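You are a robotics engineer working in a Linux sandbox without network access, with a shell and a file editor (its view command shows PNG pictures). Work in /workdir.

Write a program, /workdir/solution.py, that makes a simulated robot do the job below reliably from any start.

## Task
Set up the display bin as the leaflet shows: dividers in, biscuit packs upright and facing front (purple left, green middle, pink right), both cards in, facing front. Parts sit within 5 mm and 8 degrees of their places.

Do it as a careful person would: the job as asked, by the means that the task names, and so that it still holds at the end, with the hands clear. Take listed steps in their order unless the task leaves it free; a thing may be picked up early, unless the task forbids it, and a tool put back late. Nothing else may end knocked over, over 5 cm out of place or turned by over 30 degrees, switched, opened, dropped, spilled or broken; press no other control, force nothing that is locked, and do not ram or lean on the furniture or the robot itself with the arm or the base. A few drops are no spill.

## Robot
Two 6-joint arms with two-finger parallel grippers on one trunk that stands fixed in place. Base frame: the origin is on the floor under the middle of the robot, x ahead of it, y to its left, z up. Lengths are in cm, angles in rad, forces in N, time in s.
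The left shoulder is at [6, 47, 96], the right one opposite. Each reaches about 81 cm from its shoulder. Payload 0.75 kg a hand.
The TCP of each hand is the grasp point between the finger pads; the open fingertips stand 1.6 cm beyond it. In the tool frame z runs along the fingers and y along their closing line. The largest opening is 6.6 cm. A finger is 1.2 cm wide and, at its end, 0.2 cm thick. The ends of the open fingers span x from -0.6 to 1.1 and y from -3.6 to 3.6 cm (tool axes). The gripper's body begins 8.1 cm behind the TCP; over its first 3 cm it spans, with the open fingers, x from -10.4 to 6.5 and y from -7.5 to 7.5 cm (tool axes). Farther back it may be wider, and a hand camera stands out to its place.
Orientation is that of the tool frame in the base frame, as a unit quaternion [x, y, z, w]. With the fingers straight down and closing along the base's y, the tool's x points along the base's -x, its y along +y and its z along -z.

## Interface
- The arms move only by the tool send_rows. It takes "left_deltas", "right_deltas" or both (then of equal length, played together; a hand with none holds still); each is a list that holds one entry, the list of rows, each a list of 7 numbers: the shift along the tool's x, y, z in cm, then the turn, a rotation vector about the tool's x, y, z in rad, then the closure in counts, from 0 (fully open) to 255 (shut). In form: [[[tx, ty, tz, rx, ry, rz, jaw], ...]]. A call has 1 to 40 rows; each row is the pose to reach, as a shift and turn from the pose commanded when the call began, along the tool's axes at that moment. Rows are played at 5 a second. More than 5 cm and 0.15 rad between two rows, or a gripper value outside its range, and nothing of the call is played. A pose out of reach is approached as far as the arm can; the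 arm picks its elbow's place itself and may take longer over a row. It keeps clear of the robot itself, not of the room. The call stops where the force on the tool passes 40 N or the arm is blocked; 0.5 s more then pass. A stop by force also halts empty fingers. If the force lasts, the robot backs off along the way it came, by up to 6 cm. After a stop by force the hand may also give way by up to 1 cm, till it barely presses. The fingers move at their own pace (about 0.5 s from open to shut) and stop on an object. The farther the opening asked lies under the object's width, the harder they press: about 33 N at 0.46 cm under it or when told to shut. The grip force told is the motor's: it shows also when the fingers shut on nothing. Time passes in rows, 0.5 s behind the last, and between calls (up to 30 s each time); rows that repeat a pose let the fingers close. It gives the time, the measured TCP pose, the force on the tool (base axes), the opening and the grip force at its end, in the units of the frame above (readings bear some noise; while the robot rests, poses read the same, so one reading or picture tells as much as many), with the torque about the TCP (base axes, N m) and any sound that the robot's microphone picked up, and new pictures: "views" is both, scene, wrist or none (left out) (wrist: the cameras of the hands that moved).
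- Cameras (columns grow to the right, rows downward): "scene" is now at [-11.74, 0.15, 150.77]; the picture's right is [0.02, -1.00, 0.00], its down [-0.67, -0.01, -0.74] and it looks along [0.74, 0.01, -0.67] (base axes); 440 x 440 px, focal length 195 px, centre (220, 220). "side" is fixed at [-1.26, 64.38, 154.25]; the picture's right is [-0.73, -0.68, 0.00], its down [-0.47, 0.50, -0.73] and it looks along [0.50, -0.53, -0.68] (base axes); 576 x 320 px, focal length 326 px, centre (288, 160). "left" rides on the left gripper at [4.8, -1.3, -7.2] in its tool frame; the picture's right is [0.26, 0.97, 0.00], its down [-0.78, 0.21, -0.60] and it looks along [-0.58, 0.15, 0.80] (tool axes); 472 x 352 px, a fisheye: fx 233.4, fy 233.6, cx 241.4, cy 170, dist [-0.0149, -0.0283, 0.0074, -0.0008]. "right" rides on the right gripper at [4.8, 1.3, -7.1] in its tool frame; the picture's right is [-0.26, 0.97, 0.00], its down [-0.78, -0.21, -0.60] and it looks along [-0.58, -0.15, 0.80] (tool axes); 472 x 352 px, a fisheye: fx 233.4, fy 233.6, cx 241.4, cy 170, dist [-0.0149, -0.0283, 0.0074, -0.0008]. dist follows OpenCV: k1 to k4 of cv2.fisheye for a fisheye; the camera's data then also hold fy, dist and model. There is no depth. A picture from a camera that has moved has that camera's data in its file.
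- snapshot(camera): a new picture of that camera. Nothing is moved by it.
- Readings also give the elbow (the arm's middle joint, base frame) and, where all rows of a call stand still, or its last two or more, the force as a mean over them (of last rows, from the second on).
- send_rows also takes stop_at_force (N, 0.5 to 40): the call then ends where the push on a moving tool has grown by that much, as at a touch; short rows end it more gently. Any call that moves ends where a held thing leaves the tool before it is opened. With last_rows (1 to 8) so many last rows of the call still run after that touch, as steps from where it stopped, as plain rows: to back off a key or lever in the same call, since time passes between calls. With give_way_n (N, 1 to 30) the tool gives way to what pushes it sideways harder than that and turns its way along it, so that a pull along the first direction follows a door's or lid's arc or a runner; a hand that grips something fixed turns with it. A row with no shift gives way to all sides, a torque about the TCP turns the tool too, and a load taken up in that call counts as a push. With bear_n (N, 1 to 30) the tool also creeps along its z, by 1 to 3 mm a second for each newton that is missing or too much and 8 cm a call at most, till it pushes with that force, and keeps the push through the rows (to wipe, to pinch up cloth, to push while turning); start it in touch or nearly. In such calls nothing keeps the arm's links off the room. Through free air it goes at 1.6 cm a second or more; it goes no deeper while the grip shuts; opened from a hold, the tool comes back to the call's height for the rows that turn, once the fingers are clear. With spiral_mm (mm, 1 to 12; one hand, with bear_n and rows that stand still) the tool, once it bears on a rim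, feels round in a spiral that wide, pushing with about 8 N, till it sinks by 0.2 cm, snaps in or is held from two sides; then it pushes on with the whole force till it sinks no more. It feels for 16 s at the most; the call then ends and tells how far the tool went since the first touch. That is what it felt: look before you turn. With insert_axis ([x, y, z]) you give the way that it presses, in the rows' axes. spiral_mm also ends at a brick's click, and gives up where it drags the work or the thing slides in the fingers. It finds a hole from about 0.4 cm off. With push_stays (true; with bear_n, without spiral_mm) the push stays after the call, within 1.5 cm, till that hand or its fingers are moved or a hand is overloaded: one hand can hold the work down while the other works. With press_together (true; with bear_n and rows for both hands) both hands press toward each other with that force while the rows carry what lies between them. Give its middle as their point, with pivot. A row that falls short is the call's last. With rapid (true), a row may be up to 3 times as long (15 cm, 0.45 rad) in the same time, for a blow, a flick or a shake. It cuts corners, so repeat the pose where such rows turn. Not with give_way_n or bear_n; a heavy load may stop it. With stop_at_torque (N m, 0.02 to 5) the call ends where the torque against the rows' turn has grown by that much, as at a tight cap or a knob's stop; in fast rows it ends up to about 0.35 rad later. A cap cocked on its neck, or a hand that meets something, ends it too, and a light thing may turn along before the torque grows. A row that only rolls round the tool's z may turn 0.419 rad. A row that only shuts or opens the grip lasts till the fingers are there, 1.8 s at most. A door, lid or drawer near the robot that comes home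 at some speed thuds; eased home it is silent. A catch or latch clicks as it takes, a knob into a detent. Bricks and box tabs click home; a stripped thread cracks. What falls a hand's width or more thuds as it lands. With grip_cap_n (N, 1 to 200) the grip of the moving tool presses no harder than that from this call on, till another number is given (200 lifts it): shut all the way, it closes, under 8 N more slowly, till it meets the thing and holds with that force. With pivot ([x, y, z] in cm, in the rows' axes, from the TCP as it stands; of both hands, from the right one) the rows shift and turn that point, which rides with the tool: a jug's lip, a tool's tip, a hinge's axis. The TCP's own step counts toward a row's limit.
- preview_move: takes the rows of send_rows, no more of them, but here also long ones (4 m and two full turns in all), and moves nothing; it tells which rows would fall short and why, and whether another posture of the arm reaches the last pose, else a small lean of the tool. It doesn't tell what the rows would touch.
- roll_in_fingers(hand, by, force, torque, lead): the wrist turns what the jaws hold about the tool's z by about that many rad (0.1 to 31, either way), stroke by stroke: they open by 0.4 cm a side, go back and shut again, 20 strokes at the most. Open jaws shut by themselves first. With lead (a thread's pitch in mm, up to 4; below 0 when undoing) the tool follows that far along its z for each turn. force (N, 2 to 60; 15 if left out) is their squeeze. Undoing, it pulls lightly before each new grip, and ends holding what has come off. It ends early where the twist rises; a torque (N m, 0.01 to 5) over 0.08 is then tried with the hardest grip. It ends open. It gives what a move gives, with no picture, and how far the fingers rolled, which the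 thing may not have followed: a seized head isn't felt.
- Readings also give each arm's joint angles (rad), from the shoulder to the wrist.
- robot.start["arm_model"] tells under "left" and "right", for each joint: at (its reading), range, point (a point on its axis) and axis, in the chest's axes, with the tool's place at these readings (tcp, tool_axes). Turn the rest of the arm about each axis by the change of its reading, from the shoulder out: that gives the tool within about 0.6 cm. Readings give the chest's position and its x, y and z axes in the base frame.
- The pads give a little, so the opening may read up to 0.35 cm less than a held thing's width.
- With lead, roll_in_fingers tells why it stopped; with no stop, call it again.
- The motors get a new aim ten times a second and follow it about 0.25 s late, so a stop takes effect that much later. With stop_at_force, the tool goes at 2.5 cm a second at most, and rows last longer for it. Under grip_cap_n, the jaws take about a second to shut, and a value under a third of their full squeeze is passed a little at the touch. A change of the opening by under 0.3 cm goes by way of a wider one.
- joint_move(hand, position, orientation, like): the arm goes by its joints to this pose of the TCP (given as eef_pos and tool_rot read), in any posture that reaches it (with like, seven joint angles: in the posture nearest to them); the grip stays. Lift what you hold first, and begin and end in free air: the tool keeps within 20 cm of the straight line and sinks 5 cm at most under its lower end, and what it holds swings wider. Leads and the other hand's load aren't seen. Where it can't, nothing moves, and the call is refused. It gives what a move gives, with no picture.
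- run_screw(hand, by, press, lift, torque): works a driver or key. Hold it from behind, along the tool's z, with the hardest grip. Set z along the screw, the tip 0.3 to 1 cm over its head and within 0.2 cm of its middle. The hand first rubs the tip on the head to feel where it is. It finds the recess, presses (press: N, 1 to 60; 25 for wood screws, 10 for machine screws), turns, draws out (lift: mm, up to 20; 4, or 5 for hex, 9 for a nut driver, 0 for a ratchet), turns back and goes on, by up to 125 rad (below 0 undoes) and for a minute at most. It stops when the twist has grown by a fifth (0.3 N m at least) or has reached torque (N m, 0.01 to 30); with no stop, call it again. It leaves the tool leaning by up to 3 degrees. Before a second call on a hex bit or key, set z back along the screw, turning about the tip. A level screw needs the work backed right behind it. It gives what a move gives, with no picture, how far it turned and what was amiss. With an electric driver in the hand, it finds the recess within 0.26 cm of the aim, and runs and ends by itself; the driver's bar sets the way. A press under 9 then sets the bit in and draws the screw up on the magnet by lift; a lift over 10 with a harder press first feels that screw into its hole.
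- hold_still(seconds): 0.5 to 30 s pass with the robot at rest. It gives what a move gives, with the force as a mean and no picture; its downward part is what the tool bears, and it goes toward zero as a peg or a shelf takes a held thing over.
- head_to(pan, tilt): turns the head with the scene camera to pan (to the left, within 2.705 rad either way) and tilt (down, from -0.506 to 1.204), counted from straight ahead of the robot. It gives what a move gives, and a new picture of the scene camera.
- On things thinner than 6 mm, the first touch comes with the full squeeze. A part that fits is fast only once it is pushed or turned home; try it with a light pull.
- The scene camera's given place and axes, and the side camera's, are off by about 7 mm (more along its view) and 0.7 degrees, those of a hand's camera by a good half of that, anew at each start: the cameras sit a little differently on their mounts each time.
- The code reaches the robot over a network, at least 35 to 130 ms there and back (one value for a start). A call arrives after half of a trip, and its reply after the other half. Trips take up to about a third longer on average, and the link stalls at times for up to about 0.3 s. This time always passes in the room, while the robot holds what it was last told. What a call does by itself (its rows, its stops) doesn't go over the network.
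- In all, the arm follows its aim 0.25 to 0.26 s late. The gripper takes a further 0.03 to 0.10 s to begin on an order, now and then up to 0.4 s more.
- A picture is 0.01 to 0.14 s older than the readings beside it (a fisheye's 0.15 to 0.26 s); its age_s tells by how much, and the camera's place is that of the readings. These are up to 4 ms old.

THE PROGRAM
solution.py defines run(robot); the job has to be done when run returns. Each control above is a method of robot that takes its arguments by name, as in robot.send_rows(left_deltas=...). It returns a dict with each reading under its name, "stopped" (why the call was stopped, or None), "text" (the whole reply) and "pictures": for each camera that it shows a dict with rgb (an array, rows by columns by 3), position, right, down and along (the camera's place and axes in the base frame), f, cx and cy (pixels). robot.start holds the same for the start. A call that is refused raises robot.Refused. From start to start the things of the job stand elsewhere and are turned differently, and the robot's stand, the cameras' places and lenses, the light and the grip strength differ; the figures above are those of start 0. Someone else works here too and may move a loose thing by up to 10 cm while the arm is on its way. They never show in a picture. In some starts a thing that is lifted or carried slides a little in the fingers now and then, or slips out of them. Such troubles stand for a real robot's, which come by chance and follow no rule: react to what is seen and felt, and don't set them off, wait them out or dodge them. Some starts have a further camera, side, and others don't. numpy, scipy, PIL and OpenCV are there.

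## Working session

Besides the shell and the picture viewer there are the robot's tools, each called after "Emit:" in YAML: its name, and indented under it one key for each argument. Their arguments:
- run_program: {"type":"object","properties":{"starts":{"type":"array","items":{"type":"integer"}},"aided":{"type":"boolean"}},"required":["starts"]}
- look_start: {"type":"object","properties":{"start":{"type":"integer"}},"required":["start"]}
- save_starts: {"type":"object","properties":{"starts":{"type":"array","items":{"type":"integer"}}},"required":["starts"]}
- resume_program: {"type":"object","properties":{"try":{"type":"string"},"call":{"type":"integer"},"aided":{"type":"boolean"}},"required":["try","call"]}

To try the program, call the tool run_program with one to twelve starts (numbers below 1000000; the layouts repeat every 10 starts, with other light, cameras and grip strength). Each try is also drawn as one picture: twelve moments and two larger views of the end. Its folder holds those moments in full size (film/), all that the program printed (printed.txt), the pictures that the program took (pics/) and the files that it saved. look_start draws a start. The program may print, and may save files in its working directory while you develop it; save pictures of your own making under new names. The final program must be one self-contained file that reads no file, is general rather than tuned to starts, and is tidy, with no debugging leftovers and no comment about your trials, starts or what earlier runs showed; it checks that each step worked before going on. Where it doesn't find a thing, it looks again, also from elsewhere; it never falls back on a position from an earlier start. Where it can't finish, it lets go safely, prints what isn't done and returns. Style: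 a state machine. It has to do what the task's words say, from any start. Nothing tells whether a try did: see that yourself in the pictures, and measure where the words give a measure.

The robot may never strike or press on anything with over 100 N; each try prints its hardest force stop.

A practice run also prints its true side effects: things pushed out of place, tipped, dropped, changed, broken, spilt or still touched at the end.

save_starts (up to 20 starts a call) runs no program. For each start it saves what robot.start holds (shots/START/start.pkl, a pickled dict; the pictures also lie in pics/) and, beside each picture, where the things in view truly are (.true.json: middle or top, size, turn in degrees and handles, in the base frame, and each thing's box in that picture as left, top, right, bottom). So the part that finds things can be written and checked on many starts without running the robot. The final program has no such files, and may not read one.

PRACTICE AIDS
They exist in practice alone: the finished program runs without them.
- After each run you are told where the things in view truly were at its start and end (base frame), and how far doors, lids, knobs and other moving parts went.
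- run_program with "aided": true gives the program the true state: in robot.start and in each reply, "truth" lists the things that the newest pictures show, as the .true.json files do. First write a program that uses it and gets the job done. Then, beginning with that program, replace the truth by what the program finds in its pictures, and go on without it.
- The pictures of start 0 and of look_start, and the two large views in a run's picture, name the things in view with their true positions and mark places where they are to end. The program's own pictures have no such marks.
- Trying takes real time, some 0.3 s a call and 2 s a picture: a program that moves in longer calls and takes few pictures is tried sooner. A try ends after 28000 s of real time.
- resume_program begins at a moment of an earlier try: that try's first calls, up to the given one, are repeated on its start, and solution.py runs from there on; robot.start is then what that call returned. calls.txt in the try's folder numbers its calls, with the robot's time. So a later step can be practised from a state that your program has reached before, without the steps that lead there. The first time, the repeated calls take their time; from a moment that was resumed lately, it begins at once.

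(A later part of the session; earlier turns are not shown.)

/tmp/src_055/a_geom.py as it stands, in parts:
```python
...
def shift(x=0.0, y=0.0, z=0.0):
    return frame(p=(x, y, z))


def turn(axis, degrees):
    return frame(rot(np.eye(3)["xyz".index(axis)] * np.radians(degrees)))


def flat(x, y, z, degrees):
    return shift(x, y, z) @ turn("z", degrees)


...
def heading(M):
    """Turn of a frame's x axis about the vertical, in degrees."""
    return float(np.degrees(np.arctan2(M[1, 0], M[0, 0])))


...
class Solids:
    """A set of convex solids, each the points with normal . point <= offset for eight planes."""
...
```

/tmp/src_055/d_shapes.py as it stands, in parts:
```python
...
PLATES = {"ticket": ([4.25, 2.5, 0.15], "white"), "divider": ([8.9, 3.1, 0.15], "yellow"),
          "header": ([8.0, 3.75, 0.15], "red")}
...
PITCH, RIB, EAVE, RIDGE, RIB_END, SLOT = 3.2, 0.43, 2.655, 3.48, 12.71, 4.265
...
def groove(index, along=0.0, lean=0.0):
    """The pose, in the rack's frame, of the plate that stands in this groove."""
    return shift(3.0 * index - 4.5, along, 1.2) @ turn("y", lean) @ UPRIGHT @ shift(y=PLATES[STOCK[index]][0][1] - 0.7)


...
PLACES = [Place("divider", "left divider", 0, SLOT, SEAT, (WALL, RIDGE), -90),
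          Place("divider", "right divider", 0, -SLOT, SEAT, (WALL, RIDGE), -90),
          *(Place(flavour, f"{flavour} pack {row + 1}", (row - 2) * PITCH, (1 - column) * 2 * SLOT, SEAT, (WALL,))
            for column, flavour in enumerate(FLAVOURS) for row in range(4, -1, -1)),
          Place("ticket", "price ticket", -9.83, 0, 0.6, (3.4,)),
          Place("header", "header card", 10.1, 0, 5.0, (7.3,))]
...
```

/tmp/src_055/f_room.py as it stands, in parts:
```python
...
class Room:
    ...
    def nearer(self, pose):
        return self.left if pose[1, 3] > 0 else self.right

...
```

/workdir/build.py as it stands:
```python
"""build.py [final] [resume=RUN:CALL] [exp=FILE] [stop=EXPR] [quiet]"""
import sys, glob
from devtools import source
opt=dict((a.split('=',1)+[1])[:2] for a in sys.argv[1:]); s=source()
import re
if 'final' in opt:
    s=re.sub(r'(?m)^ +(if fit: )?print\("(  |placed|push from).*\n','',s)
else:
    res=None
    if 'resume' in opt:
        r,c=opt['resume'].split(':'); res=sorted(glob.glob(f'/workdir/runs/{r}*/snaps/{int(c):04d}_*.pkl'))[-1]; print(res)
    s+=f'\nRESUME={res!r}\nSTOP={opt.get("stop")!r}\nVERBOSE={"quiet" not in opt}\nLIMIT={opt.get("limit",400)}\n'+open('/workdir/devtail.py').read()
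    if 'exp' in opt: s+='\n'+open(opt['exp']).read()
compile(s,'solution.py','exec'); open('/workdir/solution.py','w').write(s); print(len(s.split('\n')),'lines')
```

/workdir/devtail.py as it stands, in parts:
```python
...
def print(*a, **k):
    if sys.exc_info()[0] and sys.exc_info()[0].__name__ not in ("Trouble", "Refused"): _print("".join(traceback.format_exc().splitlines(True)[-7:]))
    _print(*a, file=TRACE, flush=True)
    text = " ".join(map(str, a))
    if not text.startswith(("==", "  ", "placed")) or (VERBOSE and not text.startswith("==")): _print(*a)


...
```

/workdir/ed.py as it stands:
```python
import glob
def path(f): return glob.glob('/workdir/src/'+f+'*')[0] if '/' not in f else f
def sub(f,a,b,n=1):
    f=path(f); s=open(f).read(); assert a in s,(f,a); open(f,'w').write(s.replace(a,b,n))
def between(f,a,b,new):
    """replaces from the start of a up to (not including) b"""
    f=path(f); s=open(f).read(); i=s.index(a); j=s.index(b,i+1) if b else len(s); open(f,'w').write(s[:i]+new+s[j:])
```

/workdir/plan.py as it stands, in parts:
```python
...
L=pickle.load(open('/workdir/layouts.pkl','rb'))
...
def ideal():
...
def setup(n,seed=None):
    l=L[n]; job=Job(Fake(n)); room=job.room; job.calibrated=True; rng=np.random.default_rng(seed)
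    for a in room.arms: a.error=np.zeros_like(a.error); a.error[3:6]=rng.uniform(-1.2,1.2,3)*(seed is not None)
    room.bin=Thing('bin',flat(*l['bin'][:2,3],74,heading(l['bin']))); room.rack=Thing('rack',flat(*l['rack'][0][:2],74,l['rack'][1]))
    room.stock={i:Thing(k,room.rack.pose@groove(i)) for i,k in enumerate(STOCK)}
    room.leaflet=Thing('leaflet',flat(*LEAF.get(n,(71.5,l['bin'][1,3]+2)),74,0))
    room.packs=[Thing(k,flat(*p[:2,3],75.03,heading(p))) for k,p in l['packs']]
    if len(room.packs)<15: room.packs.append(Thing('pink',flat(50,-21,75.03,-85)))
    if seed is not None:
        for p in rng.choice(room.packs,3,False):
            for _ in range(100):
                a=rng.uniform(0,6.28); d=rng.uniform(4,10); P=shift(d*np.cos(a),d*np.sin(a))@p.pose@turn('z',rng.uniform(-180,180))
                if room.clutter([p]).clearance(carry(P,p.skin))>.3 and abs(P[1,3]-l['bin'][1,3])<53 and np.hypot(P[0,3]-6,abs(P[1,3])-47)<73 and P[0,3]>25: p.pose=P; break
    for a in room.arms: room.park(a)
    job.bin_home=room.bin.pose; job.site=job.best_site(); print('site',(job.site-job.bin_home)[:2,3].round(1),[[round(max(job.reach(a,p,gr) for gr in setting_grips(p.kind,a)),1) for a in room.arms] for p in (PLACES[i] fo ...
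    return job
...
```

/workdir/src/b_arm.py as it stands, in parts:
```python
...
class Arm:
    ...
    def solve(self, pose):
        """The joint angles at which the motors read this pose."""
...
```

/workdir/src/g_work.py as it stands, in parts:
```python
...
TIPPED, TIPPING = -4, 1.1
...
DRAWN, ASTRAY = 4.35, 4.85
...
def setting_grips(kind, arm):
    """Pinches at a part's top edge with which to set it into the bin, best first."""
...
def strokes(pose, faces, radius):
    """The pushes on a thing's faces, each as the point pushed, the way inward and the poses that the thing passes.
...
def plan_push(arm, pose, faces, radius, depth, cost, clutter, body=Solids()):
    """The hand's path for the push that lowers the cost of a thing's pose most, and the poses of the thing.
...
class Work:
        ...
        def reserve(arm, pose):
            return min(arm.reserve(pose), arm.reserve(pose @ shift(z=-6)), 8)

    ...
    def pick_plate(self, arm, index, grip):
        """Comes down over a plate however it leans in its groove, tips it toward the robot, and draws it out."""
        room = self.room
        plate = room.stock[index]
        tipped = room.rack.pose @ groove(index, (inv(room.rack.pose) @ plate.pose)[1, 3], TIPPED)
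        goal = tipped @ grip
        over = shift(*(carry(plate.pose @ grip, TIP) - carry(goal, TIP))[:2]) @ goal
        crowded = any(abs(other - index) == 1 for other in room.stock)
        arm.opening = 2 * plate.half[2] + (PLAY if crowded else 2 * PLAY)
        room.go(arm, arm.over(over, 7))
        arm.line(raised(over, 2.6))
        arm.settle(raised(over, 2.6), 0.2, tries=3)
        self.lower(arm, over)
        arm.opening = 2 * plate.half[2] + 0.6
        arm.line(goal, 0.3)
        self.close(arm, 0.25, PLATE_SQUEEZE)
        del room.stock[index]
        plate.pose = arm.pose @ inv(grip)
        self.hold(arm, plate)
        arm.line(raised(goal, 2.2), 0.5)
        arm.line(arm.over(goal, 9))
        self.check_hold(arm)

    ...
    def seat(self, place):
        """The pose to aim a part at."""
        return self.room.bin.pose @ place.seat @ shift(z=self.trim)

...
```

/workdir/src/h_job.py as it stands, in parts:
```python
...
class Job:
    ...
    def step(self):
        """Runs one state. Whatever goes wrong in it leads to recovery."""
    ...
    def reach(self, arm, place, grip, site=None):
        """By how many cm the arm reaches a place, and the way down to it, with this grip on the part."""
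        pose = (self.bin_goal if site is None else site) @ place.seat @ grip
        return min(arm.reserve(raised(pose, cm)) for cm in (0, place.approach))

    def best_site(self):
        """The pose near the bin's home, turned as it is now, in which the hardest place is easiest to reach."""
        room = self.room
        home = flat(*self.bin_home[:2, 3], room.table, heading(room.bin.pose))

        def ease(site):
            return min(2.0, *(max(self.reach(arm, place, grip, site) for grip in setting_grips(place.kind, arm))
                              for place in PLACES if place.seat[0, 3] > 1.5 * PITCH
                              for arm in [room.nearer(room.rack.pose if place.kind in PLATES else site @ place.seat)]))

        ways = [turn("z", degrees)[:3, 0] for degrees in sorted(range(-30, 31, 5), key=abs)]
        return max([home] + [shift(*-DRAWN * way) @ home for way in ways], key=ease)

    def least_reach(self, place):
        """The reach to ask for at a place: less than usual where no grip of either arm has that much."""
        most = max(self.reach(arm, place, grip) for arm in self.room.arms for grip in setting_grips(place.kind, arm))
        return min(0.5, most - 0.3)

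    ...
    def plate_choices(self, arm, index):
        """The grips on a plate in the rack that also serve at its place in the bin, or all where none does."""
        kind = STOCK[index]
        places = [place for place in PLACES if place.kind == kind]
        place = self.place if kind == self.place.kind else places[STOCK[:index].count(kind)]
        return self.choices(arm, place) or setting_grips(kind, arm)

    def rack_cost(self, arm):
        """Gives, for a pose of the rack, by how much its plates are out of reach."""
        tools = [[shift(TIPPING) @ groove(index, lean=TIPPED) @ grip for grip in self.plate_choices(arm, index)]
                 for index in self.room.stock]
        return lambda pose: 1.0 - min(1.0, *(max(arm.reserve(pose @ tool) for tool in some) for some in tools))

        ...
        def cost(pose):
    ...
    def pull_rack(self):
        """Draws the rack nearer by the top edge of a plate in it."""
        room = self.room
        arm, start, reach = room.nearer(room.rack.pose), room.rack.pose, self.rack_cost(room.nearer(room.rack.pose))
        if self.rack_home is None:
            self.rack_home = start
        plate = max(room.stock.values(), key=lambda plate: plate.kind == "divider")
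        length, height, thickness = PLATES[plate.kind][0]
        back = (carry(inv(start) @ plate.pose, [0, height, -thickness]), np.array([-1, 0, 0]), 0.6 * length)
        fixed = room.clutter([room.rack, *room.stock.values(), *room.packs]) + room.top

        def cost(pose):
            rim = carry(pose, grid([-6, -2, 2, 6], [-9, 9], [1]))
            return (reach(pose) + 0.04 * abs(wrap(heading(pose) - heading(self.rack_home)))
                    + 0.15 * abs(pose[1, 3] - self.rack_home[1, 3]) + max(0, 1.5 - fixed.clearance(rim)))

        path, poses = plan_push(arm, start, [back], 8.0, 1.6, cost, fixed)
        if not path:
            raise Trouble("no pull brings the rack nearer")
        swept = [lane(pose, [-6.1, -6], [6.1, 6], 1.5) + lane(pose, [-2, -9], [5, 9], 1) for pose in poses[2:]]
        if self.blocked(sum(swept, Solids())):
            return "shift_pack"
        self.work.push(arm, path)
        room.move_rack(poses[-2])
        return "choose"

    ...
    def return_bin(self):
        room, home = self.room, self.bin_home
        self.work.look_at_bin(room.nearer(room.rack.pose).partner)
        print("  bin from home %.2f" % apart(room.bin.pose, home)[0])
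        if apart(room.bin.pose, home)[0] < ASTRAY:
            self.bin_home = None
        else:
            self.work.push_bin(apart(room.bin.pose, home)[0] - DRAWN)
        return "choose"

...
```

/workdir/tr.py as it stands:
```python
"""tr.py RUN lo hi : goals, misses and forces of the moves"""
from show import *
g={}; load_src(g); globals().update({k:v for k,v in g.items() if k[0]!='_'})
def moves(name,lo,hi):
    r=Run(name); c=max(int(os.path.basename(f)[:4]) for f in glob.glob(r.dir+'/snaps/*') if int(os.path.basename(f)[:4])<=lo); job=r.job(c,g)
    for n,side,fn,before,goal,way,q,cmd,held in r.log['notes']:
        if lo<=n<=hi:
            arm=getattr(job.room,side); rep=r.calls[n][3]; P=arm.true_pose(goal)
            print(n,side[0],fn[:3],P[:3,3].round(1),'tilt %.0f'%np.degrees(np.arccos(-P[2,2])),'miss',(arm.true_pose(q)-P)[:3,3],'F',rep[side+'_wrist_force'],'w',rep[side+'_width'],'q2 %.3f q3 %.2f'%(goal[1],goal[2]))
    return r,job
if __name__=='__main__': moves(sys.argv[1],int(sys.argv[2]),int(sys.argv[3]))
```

```bash
cd /workdir && python - <<'EOF'
from ed import *
between('h','''        def ease(site):''','''    def least_reach''','''        def ease(site):
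            return min(2.0, *(max(self.reach(arm, place, grip, site) - (place.kind in PLATES and arm is not by_rack)
                                  for arm in room.arms for grip in setting_grips(place.kind, arm))
                              for place in PLACES if place.seat[0, 3] > 1.5 * PITCH))

        ways = [turn("z", degrees)[:3, 0] for degrees in sorted(range(-35, 36, 5), key=abs)]
        return max([home] + [shift(*-DRAWN * way) @ home for way in ways], key=ease)

''')
sub('h','''        room = self.room
        home = flat(*self.bin_home[:2, 3], room.table, heading(room.bin.pose))
''','''        room, home = self.room, self.bin_home
        by_rack = room.nearer(room.rack.pose)
''')
sub('h','''"""The pose near the bin's home, turned as it is now, in which''','''"""The pose near the bin's home in which''')
EOF
cat > t75.py <<'EOF'
from plan import *
ideal()
setup(1)
job=setup(3,1); room=job.room; R=room.right
for i in range(14):
    s=job.state; job.step()
    if s=='pull_rack':
        p=room.rack.pose
        print(s,p[:2,3].round(1),round(heading(p)),'cost %.2f'%job.rack_cost(R)(p),[round(max(R.reserve(p@shift(TIPPING)@groove(i,lean=TIPPED)@gr) for gr in job.plate_choices(R,i)),1) for i in room.stock],[len(job.plate_choices(R,i)) for i in room.stock])
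for gr in job.plate_choices(R,3):
    T=p@shift(TIPPING)@groove(3,lean=TIPPED)@gr; print(R.solve(T).round(2), round(R.reserve(T),1))
EOF
python t75.py | sed 's/np.float64//g'; sed -n '/^def strokes/,/^class Work/p' src/g_work.py
```

```text
site [-3.9  1.8] [[(10.5), (-1.8)], [(3.3), (6.4)], [(5.3), (-7.6)], [(1.1), (-5.1)], [(-5.9), (2.3)], [(1.7), (-3.7)]]
site [-3.6 -2.5] [[(6.7), (3.9)], [(-1.2), (11.2)], [(3.1), (-5.7)], [(-5.1), (1.9)], [(-7.0), (6.1)], [(-0.4), (2.4)]]
pull_rack [ 67.2 -35.4] -14 cost 6.97 [(6.7), (4.2), (1.2), (-6.0)] [12, 7, 7, 3]
[-0.1   1.37  0.2   0.72  1.43 -1.51] -6.0
[-0.13  1.37  0.2   0.73  1.45 -1.53] -6.0
[-0.15  1.39  0.2   0.82  1.45 -1.57] -6.6
def strokes(pose, faces, radius):
    """The pushes on a thing's faces, each as the point pushed, the way inward and the poses that the thing passes.

    The thing turns by the push's lever over the square of the radius at which it rests on the table.
    """
    level = flat(*pose[:3, 3], heading(pose))
    for (middle, inward, half), part, angle in itertools.product(faces, np.linspace(-1, 1, 7), (-20, 0, 20)):
        point, way = middle + part * half * np.cross([0, 0, 1], inward), carry(turn("z", angle), inward)
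        lever = np.cross(point, way)[2]
        cm = 0.7 * radius / np.hypot(radius, lever)
        half_turn = turn("z", np.degrees(lever / radius ** 2) * cm / 2)
        move = level @ half_turn @ shift(*way * cm) @ half_turn @ inv(level)
        poses = list(itertools.accumulate([move] * 10, lambda at, step: step @ at, initial=pose))
        for count in (1, 2, 4, 5, 6, 8, 10):
            yield point, inward, poses[:count + 1]


def plan_push(arm, pose, faces, radius, depth, cost, clutter, body=Solids()):
    """The hand's path for the push that lowers the cost of a thing's pose most, and the poses of the thing.

    The fingers keep clear of the clutter, and of the body, which moves with the thing.
    """
    options = [(cost(poses[-1]) + 0.03 * len(poses), *touch, poses) for *touch, poses in strokes(pose, faces, radius)]
    now = cost(pose)
    options = sorted((option for option in options if option[0] < now - 0.1), key=lambda option: option[0])
    for swing, (_, point, inward, poses) in itertools.product((0, 70, -70, 120, -120, 180), options):
        path = []
        for at in [pose @ shift(*-0.5 * inward), *poses]:
            reach = depth if path else min(depth, 1.0)
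            path.append(pusher(arm, carry(at, point), at[:3, :3] @ inward, reach, swing, clutter + body.at(at)))
            if path[-1] is None:
                break
        else:
            return path, poses
    return None, None


# ---------------------------------------------------------------- the hands' work


class Work:
```

```bash
cd /workdir && cat > t75.py <<'EOF'
from plan import *
ideal()
job=setup(3,1); room=job.room; R=room.right
for i in range(30):
    s=job.state; job.step()
    if s!='choose':
        p=room.rack.pose
        print(s,p[:2,3].round(1),round(heading(p)),'cost %.2f'%job.rack_cost(R)(p),[round(max(R.reserve(p@shift(TIPPING)@groove(i,lean=TIPPED)@gr) for gr in job.plate_choices(R,i)),1) for i in room.stock],[len(job.plate_choices(R,i)) for i in room.stock])
EOF
python t75.py | sed 's/np.float64//g' | cut -c1-120 | head -16
```

```text
site [-3.6 -2.5] [[(6.7), (3.9)], [(-1.2), (11.2)], [(3.1), (-5.7)], [(-5.1), (1.9)], [(-7.0), (6.1)], [(-0.4), (2.4)]]
shift_pack [ 67.2 -35.4] -14 cost 6.97 [(6.7), (4.2), (1.2), (-6.0)] [12, 7, 7, 3]
put_down [ 67.2 -35.4] -14 cost 6.97 [(6.7), (4.2), (1.2), (-6.0)] [12, 7, 7, 3]
shift_pack [ 67.2 -35.4] -14 cost 6.97 [(6.7), (4.2), (1.2), (-6.0)] [12, 7, 7, 3]
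push_part [ 67.2 -35.4] -14 cost 6.97 [(6.7), (4.2), (1.2), (-6.0)] [12, 7, 7, 3]
pull_bin [ 67.2 -35.4] -14 cost 6.97 [(6.7), (4.2), (1.2), (-6.0)] [12, 7, 7, 3]
take_plate [ 67.2 -35.4] -14 cost 6.97 [(6.7), (4.2), (1.2), (-6.0)] [12, 7, 7, 3]
pull_rack [ 67.2 -35.4] -14 cost 6.97 [(6.7), (4.2), (1.2), (-6.0)] [12, 7, 7, 3]
shift_pack [ 67.2 -35.4] -14 cost 6.97 [(6.7), (4.2), (1.2), (-6.0)] [12, 7, 7, 3]
put_down [ 67.2 -35.4] -14 cost 6.97 [(6.7), (4.2), (1.2), (-6.0)] [12, 7, 7, 3]
take_plate [ 67.2 -35.4] -14 cost 6.97 [(6.7), (4.2), (1.2), (-6.0)] [12, 7, 7, 3]
pull_rack [ 66.5 -35.5] -16 cost 2.28 [(7.7), (5.3), (2.4), (-1.3)] [12, 7, 7, 3]
take_plate [ 66.5 -35.5] -16 cost 2.28 [(7.7), (5.3), (2.4), (-1.3)] [12, 7, 7, 3]
pull_rack [ 65.8 -35.6] -15 cost 0.71 [(8.3), (5.9), (3.0), (0.3)] [12, 7, 7, 3]
take_plate [ 65.8 -35.6] -15 cost 0.71 [(8.3), (5.9), (3.0), (0.3)] [12, 7, 7, 3]
pull_rack [ 65.8 -35.6] -15 cost 0.71 [(8.3), (5.9), (3.0), (0.3)] [12, 7, 7, 3]
```

```bash
cd /workdir && python - <<'EOF'
from ed import *
sub('g','def plan_push(arm, pose, faces, radius, depth, cost, clutter, body=Solids()):','def plan_push(arm, pose, faces, radius, depth, cost, clutter, body=Solids(), lag=0):')
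sub('g','''    The fingers keep clear of the clutter, and of the body, which moves with the thing.
    """
    options = [(cost(poses[-1]) + 0.03 * len(poses), *touch, poses) for *touch, poses in strokes(pose, faces, radius)]
''','''    The fingers keep clear of the clutter, and of the body, which moves with the thing. A heavy thing lags some poses.
    """
    options = [(cost(poses[-1 - lag]) + 0.03 * len(poses), *touch, poses)
               for *touch, poses in strokes(pose, faces, radius)]
''')
sub('h','path, poses = plan_push(arm, start, [back], 8.0, 1.6, cost, fixed)','path, poses = plan_push(arm, start, [back], 8.0, 1.6, cost, fixed, lag=1)')
between('h','''        def ease(site):''','''    def least_reach''','''        def ease(site):
            return min(2.0, *(max(self.reach(arm, place, grip, site) for grip_arm in [0] for arm in arms
                                  for grip in setting_grips(place.kind, arm)) for place, arms in farthest))

        ways = [turn("z", degrees)[:3, 0] for degrees in sorted(range(-40, 41, 5), key=abs)]
        return max([home] + [shift(*-DRAWN * way) @ home for way in ways], key=ease)

'''.replace(' for grip_arm in [0]',''))
sub('h','''        by_rack = room.nearer(room.rack.pose)
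''','''        farthest = [(place, [room.nearer(room.rack.pose)] if place.kind in PLATES else room.arms)
                    for place in PLACES if place.seat[0, 3] > 1.5 * PITCH]
''')
EOF
cat > t75.py <<'EOF'
from plan import *
ideal()
for n in range(10): print(n,L[n]['bin'][:2,3].round(1),end=' '); setup(n)
EOF
python t75.py | cut -c1-150; python build.py "stop=job.room.placed or job.state=='take_plate'" quiet limit=260
```

```text
0 [51.9 -0.6] site [-3.6 -2.5] [[(6.1), (3.9)], [(-3.6), (11.1)], [(2.4), (-5.9)], [(-5.1), (1.4)], [(-7.7), (5.5)], [(-2.9), (1.9)]]
1 [52.5  0.8] site [-4.3 -0.4] [[(8.9), (1.2)], [(1.5), (8.5)], [(4.7), (-6.1)], [(0.2), (-1.4)], [(-5.9), (3.7)], [(1.1), (0.1)]]
2 [51.9 -0.5] site [-3.6 -2.5] [[(6.1), (3.8)], [(-3.3), (11.0)], [(2.4), (-5.9)], [(-5.1), (1.4)], [(-7.7), (5.5)], [(-3.2), (1.9)]]
3 [51.2 -0.3] site [-3.6 -2.5] [[(6.7), (3.9)], [(-1.2), (11.2)], [(3.1), (-5.7)], [(-5.1), (1.9)], [(-7.0), (6.1)], [(-0.4), (2.4)]]
4 [51.8 -0.1] site [-3.6 -2.5] [[(6.4), (3.6)], [(-2.1), (10.8)], [(3.0), (-5.9)], [(-5.1), (1.1)], [(-7.2), (5.2)], [(-0.6), (1.5)]]
5 [51.4 -4.3] site [-4.4  0. ] [[(5.4), (5.8)], [(-4.8), (11.6)], [(3.3), (-5.1)], [(-5.1), (2.8)], [(-7.4), (6.7)], [(-0.2), (3.1)]]
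6 [52.   0.3] site [-3.6 -2.5] [[(6.6), (3.3)], [(-1.2), (10.5)], [(3.0), (-5.9)], [(-5.1), (0.8)], [(-7.1), (4.9)], [(-0.5), (1.2)]]
7 [51.1  0.2] site [-3.6 -2.5] [[(6.9), (3.8)], [(-0.7), (11.0)], [(3.9), (-5.9)], [(-2.3), (1.4)], [(-6.5), (5.5)], [(0.3), (1.9)]]
8 [52.3 -0.3] site [-3.6 -2.5] [[(6.1), (3.5)], [(-3.4), (10.7)], [(2.4), (-5.9)], [(-5.1), (0.9)], [(-7.7), (4.9)], [(-3.3), (1.3)]]
9 [52. -5.] site [-4.3  0.4] [[(5.0), (5.6)], [(-4.8), (11.7)], [(2.2), (-5.1)], [(-5.2), (2.8)], [(-8.3), (6.7)], [(-3.7), (3.1)]]
2990 lines
```

Emit:
run_program:
  starts: [1000,1001,1003,1005,1006,1008]

```text
start 1000: the program ran to its end; ended at 281 s after 152 calls; force stops 0; side effects: none; picture: runs/061_start1000/film.png
truly, at the start (base frame, cm): bin divider middle [72.4, -35.4, 77.6], turned -90.0 degrees; bin divider middle [75.4, -35.4, 77.6], turned -90.0 degrees; price ticket middle [69.2, -35.5, 77.0], turned -90.0 degrees; header card middle [78.4, -35.4, 78.2], turned -90.0 degrees; blueberry biscuit pack middle [59.7, -44.3, 75.0], turned -117.0 degrees; blueberry biscuit pack middle [41.5, 21.9, 75.0], turned -100.0 degrees; blueberry biscuit pack middle [63.7, 31.8, 75.0], turned -56.0 degrees; blueberry biscuit pack middle [33.4, -33.4, 75.0], turned -134.0 degrees; blueberry biscuit pack middle [54.2, 20.1, 75.0], turned -110.0 degrees; matcha biscuit pack middle [46.8, -32.9, 75.0], turned -99.0 degrees; matcha biscuit pack middle [52.2, 31.8, 75.0], turned -94.0 degrees; matcha biscuit pack middle [48.6, -47.6, 75.0], turned -101.0 degrees; matcha biscuit pack middle [52.5, 48.5, 75.0], turned -94.0 degrees; matcha biscuit pack middle [77.4, 39.0, 75.0], turned -92.0 degrees; strawberry biscuit pack middle [42.9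, 32.2, 75.0], turned -93.0 degrees; strawberry biscuit pack middle [41.6, -19.9, 75.0], turned -70.0 degrees
truly, at the end (base frame, cm): bin divider middle [72.4, -35.4, 77.6], turned -90.0 degrees; bin divider middle [75.4, -35.4, 77.6], turned -90.0 degrees; price ticket middle [69.2, -35.5, 77.0], turned -90.0 degrees; header card middle [78.4, -35.4, 78.2], turned -90.0 degrees; blueberry biscuit pack middle [59.7, -44.3, 75.0], turned -117.0 degrees; blueberry biscuit pack middle [41.5, 21.9, 75.0], turned -100.0 degrees; blueberry biscuit pack middle [63.7, 31.8, 75.0], turned -56.0 degrees; blueberry biscuit pack middle [33.4, -33.4, 75.0], turned -134.0 degrees; blueberry biscuit pack middle [54.2, 20.1, 75.0], turned -110.0 degrees; matcha biscuit pack middle [46.8, -32.9, 75.0], turned -99.0 degrees; matcha biscuit pack middle [52.2, 31.8, 75.0], turned -94.0 degrees; matcha biscuit pack middle [48.6, -47.6, 75.0], turned -101.0 degrees; matcha biscuit pack middle [52.5, 48.5, 75.0], turned -94.0 degrees; matcha biscuit pack middle [77.4, 39.0, 75.0], turned -92.0 degrees; strawberry biscuit pack middle [42.9, 32.2, 75.0], turned -93.0 degrees; strawberry biscuit pack middle [37.1, -43.5, 75.0], turned -60.0 degrees
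left divider, shift_pack: the right fingers shut to 0.00 cm, not to 5.80
left divider, shift_pack: a pack is not where it was
calls 152 pictures 37 robot time 280.9 real 284 cpu 60

start 1001: the program ran to its end; ended at 231 s after 135 calls; force stops 0; side effects: none; picture: runs/061_start1001/film.png
truly, at the start (base frame, cm): bin divider middle [67.9, -32.4, 77.6], turned -123.0 degrees; bin divider middle [70.4, -34.0, 77.6], turned -123.0 degrees; price ticket middle [65.2, -30.7, 77.0], turned -123.0 degrees; header card middle [72.9, -35.7, 78.2], turned -123.0 degrees; blueberry biscuit pack middle [55.2, -46.9, 75.0], turned -82.0 degrees; blueberry biscuit pack middle [34.3, 18.8, 75.0], turned -81.0 degrees; blueberry biscuit pack middle [71.6, 33.0, 75.0], turned -87.0 degrees; blueberry biscuit pack middle [45.0, -33.9, 75.0], turned -91.0 degrees; blueberry biscuit pack middle [47.4, 20.5, 75.0], turned -112.0 degrees; matcha biscuit pack middle [52.6, -35.3, 75.0], turned -89.0 degrees; matcha biscuit pack middle [54.2, 33.6, 75.0], turned -107.0 degrees; matcha biscuit pack middle [36.6, -45.1, 75.0], turned -77.0 degrees; matcha biscuit pack middle [52.4, 45.2, 75.0], turned -88.0 degrees; matcha biscuit pack middle [62.1, 46.1, 75.0], turned -97.0 degrees; strawberry biscuit pack middle [37.1, 31.9, 75.0], turned -68.0 degrees; strawberry biscuit pack middle [33.7, -15.9, 75.0], turned -52.0 degrees
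truly, at the end (base frame, cm): bin divider middle [67.9, -32.4, 77.6], turned -123.0 degrees; bin divider middle [70.4, -34.0, 77.6], turned -123.0 degrees; price ticket middle [65.2, -30.7, 77.0], turned -123.0 degrees; header card middle [72.9, -35.7, 78.2], turned -123.0 degrees; blueberry biscuit pack middle [55.2, -46.9, 75.0], turned -82.0 degrees; blueberry biscuit pack middle [34.3, 18.8, 75.0], turned -81.0 degrees; blueberry biscuit pack middle [71.6, 33.0, 75.0], turned -87.0 degrees; blueberry biscuit pack middle [45.0, -33.9, 75.0], turned -91.0 degrees; blueberry biscuit pack middle [47.4, 20.5, 75.0], turned -112.0 degrees; matcha biscuit pack middle [52.6, -35.3, 75.0], turned -89.0 degrees; matcha biscuit pack middle [54.2, 33.6, 75.0], turned -107.0 degrees; matcha biscuit pack middle [36.6, -45.1, 75.0], turned -77.0 degrees; matcha biscuit pack middle [52.4, 45.2, 75.0], turned -88.0 degrees; matcha biscuit pack middle [62.1, 46.1, 75.0], turned -97.0 degrees; strawberry biscuit pack middle [37.1, 31.9, 75.0], turned -68.0 degrees; strawberry biscuit pack middle [34.7, -24.2, 75.0], turned -90.0 degrees
calls 135 pictures 34 robot time 231.3 real 250 cpu 43

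start 1003: the program ran to its end; ended at 337 s after 192 calls; force stops 0; side effects: none; picture: runs/061_start1003/film.png
truly, at the start (base frame, cm): bin divider middle [65.7, -35.1, 77.6], turned -104.0 degrees; bin divider middle [68.6, -35.8, 77.6], turned -104.0 degrees; price ticket middle [62.6, -34.3, 77.0], turned -104.0 degrees; header card middle [71.6, -36.5, 78.2], turned -104.0 degrees; blueberry biscuit pack middle [54.8, -45.8, 75.0], turned -89.0 degrees; blueberry biscuit pack middle [31.1, 15.7, 75.0], turned -81.0 degrees; blueberry biscuit pack middle [74.1, 31.6, 75.0], turned -93.0 degrees; blueberry biscuit pack middle [38.5, -31.9, 75.0], turned -97.0 degrees; blueberry biscuit pack middle [55.4, 20.8, 75.0], turned -108.0 degrees; matcha biscuit pack middle [52.4, -32.7, 75.0], turned -69.0 degrees; matcha biscuit pack middle [55.2, 31.2, 75.0], turned -78.0 degrees; matcha biscuit pack middle [45.1, -44.3, 75.0], turned -86.0 degrees; matcha biscuit pack middle [53.3, 46.3, 75.0], turned -94.0 degrees; matcha biscuit pack middle [61.9, 42.2, 75.0], turned -93.0 degrees; strawberry biscuit pack middle [42.4, 25.3, 75.0], turned -2.0 degrees; strawberry biscuit pack middle [41.2, -21.2, 75.0], turned -117.0 degrees
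truly, at the end (base frame, cm): bin divider middle [65.7, -35.1, 77.6], turned -104.0 degrees; bin divider middle [68.6, -35.8, 77.6], turned -104.0 degrees; price ticket middle [62.6, -34.3, 77.0], turned -104.0 degrees; header card middle [71.6, -36.5, 78.2], turned -104.0 degrees; blueberry biscuit pack middle [54.8, -45.8, 75.0], turned -89.0 degrees; blueberry biscuit pack middle [31.1, 15.7, 75.0], turned -81.0 degrees; blueberry biscuit pack middle [74.1, 31.6, 75.0], turned -93.0 degrees; blueberry biscuit pack middle [38.5, -31.9, 75.0], turned -97.0 degrees; blueberry biscuit pack middle [55.4, 20.8, 75.0], turned -108.0 degrees; matcha biscuit pack middle [52.4, -32.7, 75.0], turned -69.0 degrees; matcha biscuit pack middle [55.2, 31.2, 75.0], turned -78.0 degrees; matcha biscuit pack middle [45.1, -44.3, 75.0], turned -86.0 degrees; matcha biscuit pack middle [53.3, 46.3, 75.0], turned -94.0 degrees; matcha biscuit pack middle [61.9, 42.2, 75.0], turned -93.0 degrees; strawberry biscuit pack middle [42.4, 25.3, 75.0], turned -2.0 degrees; strawberry biscuit pack middle [27.7, -26.0, 75.0], turned 0.0 degrees
left divider, shift_pack: a pack is not where it was
push from [ 61.84 -20.22] -75 expect [ 61.99 -21.77] -134
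calls 192 pictures 42 robot time 336.6 real 355 cpu 58

start 1005: the program ran to its end; ended at 219 s after 121 calls; force stops 0; side effects: none; picture: runs/061_start1005/film.png
truly, at the start (base frame, cm): bin divider middle [65.7, -36.3, 77.6], turned -98.0 degrees; bin divider middle [68.7, -36.7, 77.6], turned -98.0 degrees; price ticket middle [62.6, -35.8, 77.0], turned -98.0 degrees; header card middle [71.7, -37.1, 78.2], turned -98.0 degrees; blueberry biscuit pack middle [66.0, -53.0, 75.0], turned 118.0 degrees; blueberry biscuit pack middle [35.5, 9.8, 75.0], turned -62.0 degrees; blueberry biscuit pack middle [63.5, 28.1, 75.0], turned -92.0 degrees; blueberry biscuit pack middle [32.7, -31.2, 75.0], turned -129.0 degrees; blueberry biscuit pack middle [45.7, 15.6, 75.0], turned -75.0 degrees; matcha biscuit pack middle [51.7, -36.8, 75.0], turned -76.0 degrees; matcha biscuit pack middle [55.5, 21.0, 75.0], turned -94.0 degrees; matcha biscuit pack middle [53.3, -53.9, 75.0], turned -56.0 degrees; matcha biscuit pack middle [52.4, 34.7, 75.0], turned -81.0 degrees; matcha biscuit pack middle [64.6, 41.6, 75.0], turned -96.0 degrees; strawberry biscuit pack middle [43.3, 28.7, 75.0], turned -92.0 degrees; strawberry biscuit pack middle [45.6, -25.2, 75.0], turned -90.0 degrees
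truly, at the end (base frame, cm): bin divider middle [65.7, -36.3, 77.6], turned -98.0 degrees; bin divider middle [68.7, -36.7, 77.6], turned -98.0 degrees; price ticket middle [62.6, -35.8, 77.0], turned -98.0 degrees; header card middle [71.7, -37.1, 78.2], turned -98.0 degrees; blueberry biscuit pack middle [66.0, -53.0, 75.0], turned 118.0 degrees; blueberry biscuit pack middle [35.5, 17.6, 75.0], turned -91.0 degrees; blueberry biscuit pack middle [63.5, 28.1, 75.0], turned -92.0 degrees; blueberry biscuit pack middle [32.7, -31.2, 75.0], turned -129.0 degrees; blueberry biscuit pack middle [45.7, 15.6, 75.0], turned -75.0 degrees; matcha biscuit pack middle [51.7, -36.8, 75.0], turned -76.0 degrees; matcha biscuit pack middle [55.5, 21.0, 75.0], turned -94.0 degrees; matcha biscuit pack middle [53.3, -53.9, 75.0], turned -56.0 degrees; matcha biscuit pack middle [52.4, 34.7, 75.0], turned -81.0 degrees; matcha biscuit pack middle [64.6, 41.6, 75.0], turned -96.0 degrees; strawberry biscuit pack middle [43.3, 28.7, 75.0], turned -92.0 degrees; strawberry biscuit pack middle [45.6, -25.2, 75.0], turned -90.0 degrees
calls 121 pictures 31 robot time 219.2 real 235 cpu 42

start 1006: the program ran to its end; ended at 233 s after 136 calls; force stops 0; side effects: none; picture: runs/061_start1006/film.png
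truly, at the start (base frame, cm): bin divider middle [71.3, -37.5, 77.6], turned -59.0 degrees; bin divider middle [73.9, -36.0, 77.6], turned -59.0 degrees; price ticket middle [68.6, -39.1, 77.0], turned -59.0 degrees; header card middle [76.5, -34.4, 78.2], turned -59.0 degrees; blueberry biscuit pack middle [54.0, -44.3, 75.0], turned -78.0 degrees; blueberry biscuit pack middle [45.0, 21.5, 75.0], turned -110.0 degrees; blueberry biscuit pack middle [62.3, 31.1, 75.0], turned -98.0 degrees; blueberry biscuit pack middle [39.5, -31.9, 75.0], turned -131.0 degrees; blueberry biscuit pack middle [54.8, 20.1, 75.0], turned -90.0 degrees; matcha biscuit pack middle [52.6, -33.9, 75.0], turned -87.0 degrees; matcha biscuit pack middle [52.8, 32.7, 75.0], turned -99.0 degrees; matcha biscuit pack middle [39.2, -44.3, 75.0], turned -51.0 degrees; matcha biscuit pack middle [57.0, 44.7, 75.0], turned -91.0 degrees; matcha biscuit pack middle [73.8, 34.4, 75.0], turned -97.0 degrees; strawberry biscuit pack middle [43.9, 32.3, 75.0], turned -107.0 degrees; strawberry biscuit pack middle [45.6, -19.8, 75.0], turned -75.0 degrees
truly, at the end (base frame, cm): bin divider middle [71.3, -37.5, 77.6], turned -59.0 degrees; bin divider middle [73.9, -36.0, 77.6], turned -59.0 degrees; price ticket middle [68.6, -39.1, 77.0], turned -59.0 degrees; header card middle [76.5, -34.4, 78.2], turned -59.0 degrees; blueberry biscuit pack middle [54.0, -44.3, 75.0], turned -78.0 degrees; blueberry biscuit pack middle [45.0, 21.5, 75.0], turned -110.0 degrees; blueberry biscuit pack middle [62.3, 31.1, 75.0], turned -98.0 degrees; blueberry biscuit pack middle [39.5, -31.9, 75.0], turned -131.0 degrees; blueberry biscuit pack middle [54.8, 20.1, 75.0], turned -90.0 degrees; matcha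 biscuit pack middle [52.6, -33.9, 75.0], turned -87.0 degrees; matcha biscuit pack middle [52.8, 32.7, 75.0], turned -99.0 degrees; matcha biscuit pack middle [39.2, -44.3, 75.0], turned -51.0 degrees; matcha biscuit pack middle [57.0, 44.7, 75.0], turned -91.0 degrees; matcha biscuit pack middle [73.8, 34.4, 75.0], turned -97.0 degrees; strawberry biscuit pack middle [43.9, 32.3, 75.0], turned -107.0 degrees; strawberry biscuit pack middle [30.6, -24.3, 75.0], turned -91.0 degrees
calls 136 pictures 34 robot time 233.1 real 258 cpu 44

start 1008: the program ran to its end; ended at 265 s after 163 calls; force stops 0; side effects: none; picture: runs/061_start1008/film.png
truly, at the start (base frame, cm): bin divider middle [73.3, -34.9, 77.6], turned -109.0 degrees; bin divider middle [76.1, -35.8, 77.6], turned -109.0 degrees; price ticket middle [70.3, -33.8, 77.0], turned -109.0 degrees; header card middle [79.0, -36.8, 78.2], turned -109.0 degrees; blueberry biscuit pack middle [57.7, -44.2, 75.0], turned -152.0 degrees; blueberry biscuit pack middle [35.5, 17.1, 75.0], turned -83.0 degrees; blueberry biscuit pack middle [62.3, 32.4, 75.0], turned -92.0 degrees; blueberry biscuit pack middle [33.6, -23.4, 75.0], turned -62.0 degrees; blueberry biscuit pack middle [46.0, 20.7, 75.0], turned -70.0 degrees; matcha biscuit pack middle [47.4, -33.0, 75.0], turned -59.0 degrees; matcha biscuit pack middle [54.3, 33.2, 75.0], turned -86.0 degrees; matcha biscuit pack middle [36.6, -40.5, 75.0], turned -59.0 degrees; matcha biscuit pack middle [54.7, 48.6, 75.0], turned -113.0 degrees; matcha biscuit pack middle [76.8, 39.5, 75.0], turned -103.0 degrees; strawberry biscuit pack middle [40.9, 33.3, 75.0], turned -112.0 degrees; strawberry biscuit pack middle [45.3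, -21.6, 75.0], turned -77.0 degrees
truly, at the end (base frame, cm): bin divider middle [73.3, -34.9, 77.6], turned -109.0 degrees; bin divider middle [76.1, -35.8, 77.6], turned -109.0 degrees; price ticket middle [70.3, -33.8, 77.0], turned -109.0 degrees; header card middle [79.0, -36.8, 78.2], turned -109.0 degrees; blueberry biscuit pack middle [57.7, -44.2, 75.0], turned -152.0 degrees; blueberry biscuit pack middle [35.5, 17.1, 75.0], turned -83.0 degrees; blueberry biscuit pack middle [62.3, 32.4, 75.0], turned -92.0 degrees; blueberry biscuit pack middle [33.6, -23.4, 75.0], turned -62.0 degrees; blueberry biscuit pack middle [46.0, 20.7, 75.0], turned -70.0 degrees; matcha biscuit pack middle [47.4, -33.0, 75.0], turned -59.0 degrees; matcha biscuit pack middle [54.3, 33.2, 75.0], turned -86.0 degrees; matcha biscuit pack middle [36.6, -40.5, 75.0], turned -59.0 degrees; matcha biscuit pack middle [54.7, 48.6, 75.0], turned -113.0 degrees; matcha biscuit pack middle [76.8, 39.5, 75.0], turned -103.0 degrees; strawberry biscuit pack middle [40.9, 33.3, 75.0], turned -112.0 degrees; strawberry biscuit pack middle [45.3, -21.6, 75.0], turned -77.0 degrees
calls 163 pictures 36 robot time 265.1 real 273 cpu 54
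```

```bash
cd /workdir; for d in runs/061_*; do echo $d $(grep -c shift_pack $d/trace.txt); grep "pulled" $d/trace.txt; done; N=$(grep -m1 pull_bin runs/061_start1008/trace.txt | awk '{print $2}'); python tr.py 061_start1008 $N $((N+18)) | cut -c1-120
```

```text
runs/061_start1000 5
  pulled [48.36 -3.2 ] 0.4 site [48.43 -3.13] from home 4.45
runs/061_start1001 1
  pulled [48.39 -2.28] 0.5 site [48.41 -2.43] from home 4.29
runs/061_start1003 5
  pulled [47.51 -2.38] 2.4 site [47.64 -2.79] from home 4.24
  pulled [47.67 -2.59] 3.7 site [47.64 -2.79] from home 4.21
runs/061_start1005 1
  pulled [47.23 -4.07] 2.6 site [47.09 -4.28] from home 4.22
runs/061_start1006 1
  pulled [48.52 -2.22] 0.5 site [48.45 -2.18] from home 4.32
runs/061_start1008 0
  pulled [48.99 -3.01] -1.0 site [48.7  -2.78] from home 4.26
  pulled [47.79 -1.57] 3.0 site [48.7  -2.78] from home 4.66
  pulled [48.68 -2.51] 4.6 site [48.7  -2.78] from home 4.22
104 r fol [ 37.3 -44.6 101.8] tilt 12 miss [ 0.11  0.05 -0.02] F [2.7, 1.1, 0.8] w 6.6 q2 -0.250 q3 2.00
105 r fol [47.5 -3.6 84.3] tilt 30 miss [-0.16  0.15  0.02] F [-5.0, -3.8, 0.6] w 1.96 q2 0.784 q3 1.17
108 r fol [47.5 -3.6 79.8] tilt 30 miss [-0.24  0.21  0.03] F [0.5, -0.3, 1.5] w 1.96 q2 0.861 q3 1.19
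109 r fol [47.5 -3.6 77.3] tilt 30 miss [-0.16  0.06  0.16] F [-0.1, -0.5, 1.9] w 1.96 q2 0.908 q3 1.19
110 r gri [47.5 -3.6 77.3] tilt 30 miss [-0.1   0.16  0.21] F [-0.4, -0.4, 4.5] w 1.08 q2 0.908 q3 1.19
111 r fol [46.3 -4.5 77.3] tilt 30 miss [0.11 0.15 0.21] F [8.2, 6.0, -2.5] w 1.08 q2 0.860 q3 1.29
112 r fol [44.9 -5.3 77.3] tilt 30 miss [ 0.32 -0.02  0.26] F [7.1, 4.8, -3.1] w 1.06 q2 0.812 q3 1.39
113 r fol [43.5 -6.  77.2] tilt 30 miss [ 0.58 -0.19  0.32] F [8.7, 5.8, -1.8] w 1.06 q2 0.772 q3 1.47
114 r fol [43.3 -5.8 77.2] tilt 30 miss [ 0.75 -0.38  0.36] F [8.1, 4.7, -2.9] w 1.06 q2 0.771 q3 1.48
115 r fol [43.1 -5.6 77.1] tilt 30 miss [ 0.91 -0.58  0.4 ] F [7.5, 3.4, -0.2] w 1.08 q2 0.771 q3 1.48
116 r fol [42.9 -5.4 77.1] tilt 30 miss [ 1.07 -0.77  0.45] F [3.2, -0.7, 2.7] w 1.06 q2 0.772 q3 1.48
117 r fol [42.8 -5.2 77. ] tilt 30 miss [ 1.22 -0.96  0.5 ] F [3.8, -2.3, 5.9] w 1.06 q2 0.773 q3 1.48
118 r fol [42.6 -5.  77. ] tilt 30 miss [ 1.38 -1.13  0.54] F [-0.1, -6.3, 8.4] w 1.06 q2 0.775 q3 1.48
119 r fol [42.5 -4.9 77. ] tilt 30 miss [ 1.55 -1.31  0.55] F [-0.8, -6.9, 10.2] w 1.06 q2 0.774 q3 1.48
120 r fol [42.3 -4.7 77. ] tilt 30 miss [ 1.72 -1.48  0.55] F [0.3, -8.1, 12.5] w 1.06 q2 0.774 q3 1.48
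121 r fol [42.1 -4.5 77. ] tilt 30 miss [ 1.88 -1.64  0.54] F [-0.2, -9.5, 10.5] w 1.06 q2 0.774 q3 1.48
122 r fol [44.  -6.1 77.5] tilt 31 miss [ 0.01 -0.   -0.03] F [5.1, 5.9, -4.3] w 1.06 q2 0.761 q3 1.49
```

```bash
cd /workdir && wc -l src/* && grep -n "def haul" -A75 src/b_arm.py
```

```text
   149 src/a_geom.py
   256 src/b_arm.py
   268 src/c_vision.py
   389 src/d_shapes.py
   178 src/e_world.py
   479 src/f_room.py
   667 src/g_work.py
   464 src/h_job.py
  2850 total
228:    def haul(self, pose):
229-        """Goes to the pose against a steady drag, asking for as much more as the hand has lagged."""
230-        start = self.pose
231-        for part in [*np.linspace(0, 1, int(apart(start, pose)[0] / 1.5) + 2)[1:], *[1] * 8]:
232-            if np.linalg.norm((pose - self.pose)[:2, 3]) < 0.15:
233-                break
234-            lag = np.clip((self.true_pose(self.goal) - self.pose)[:3, 3], [-2.5, -2.5, -0.5], [2.5, 2.5, 0.5])
235-            self.line(shift(*lag) @ blend(start, pose, part), 0.5)
236-
237-    def miss(self, pose, points):
238-        """How far points that ride with the tool are from where they would be with the tool at the pose."""
239-        return np.linalg.norm(carry(self.pose, points) - carry(pose, points), axis=1).max()
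240-
241-    def settle(self, pose, tolerance, points=((0, 0, 1.0),), tries=5):
242-        """Corrects the hand's place by its readings."""
243-        q, extra = self.joints_for(pose, 0.04), np.zeros(6)
244-        for _ in range(tries):
245-            if q is None or self.miss(pose, points) < tolerance:
246-                break
247-            left = q - self.q
248-            extra = np.where(extra * left > 0, extra, 0) + 0.35 * left
249-            self.goal, self.way = q, np.clip(left / 0.002, -1, 1)
250-            self.send([self.command(q + extra, self.way)])
251-
252-    def grip(self, opening, force=None):
253-        self.opening = opening
254-        self.send([self.aim], **({} if force is None else {"grip_cap_n": force}))
255-
256-
```

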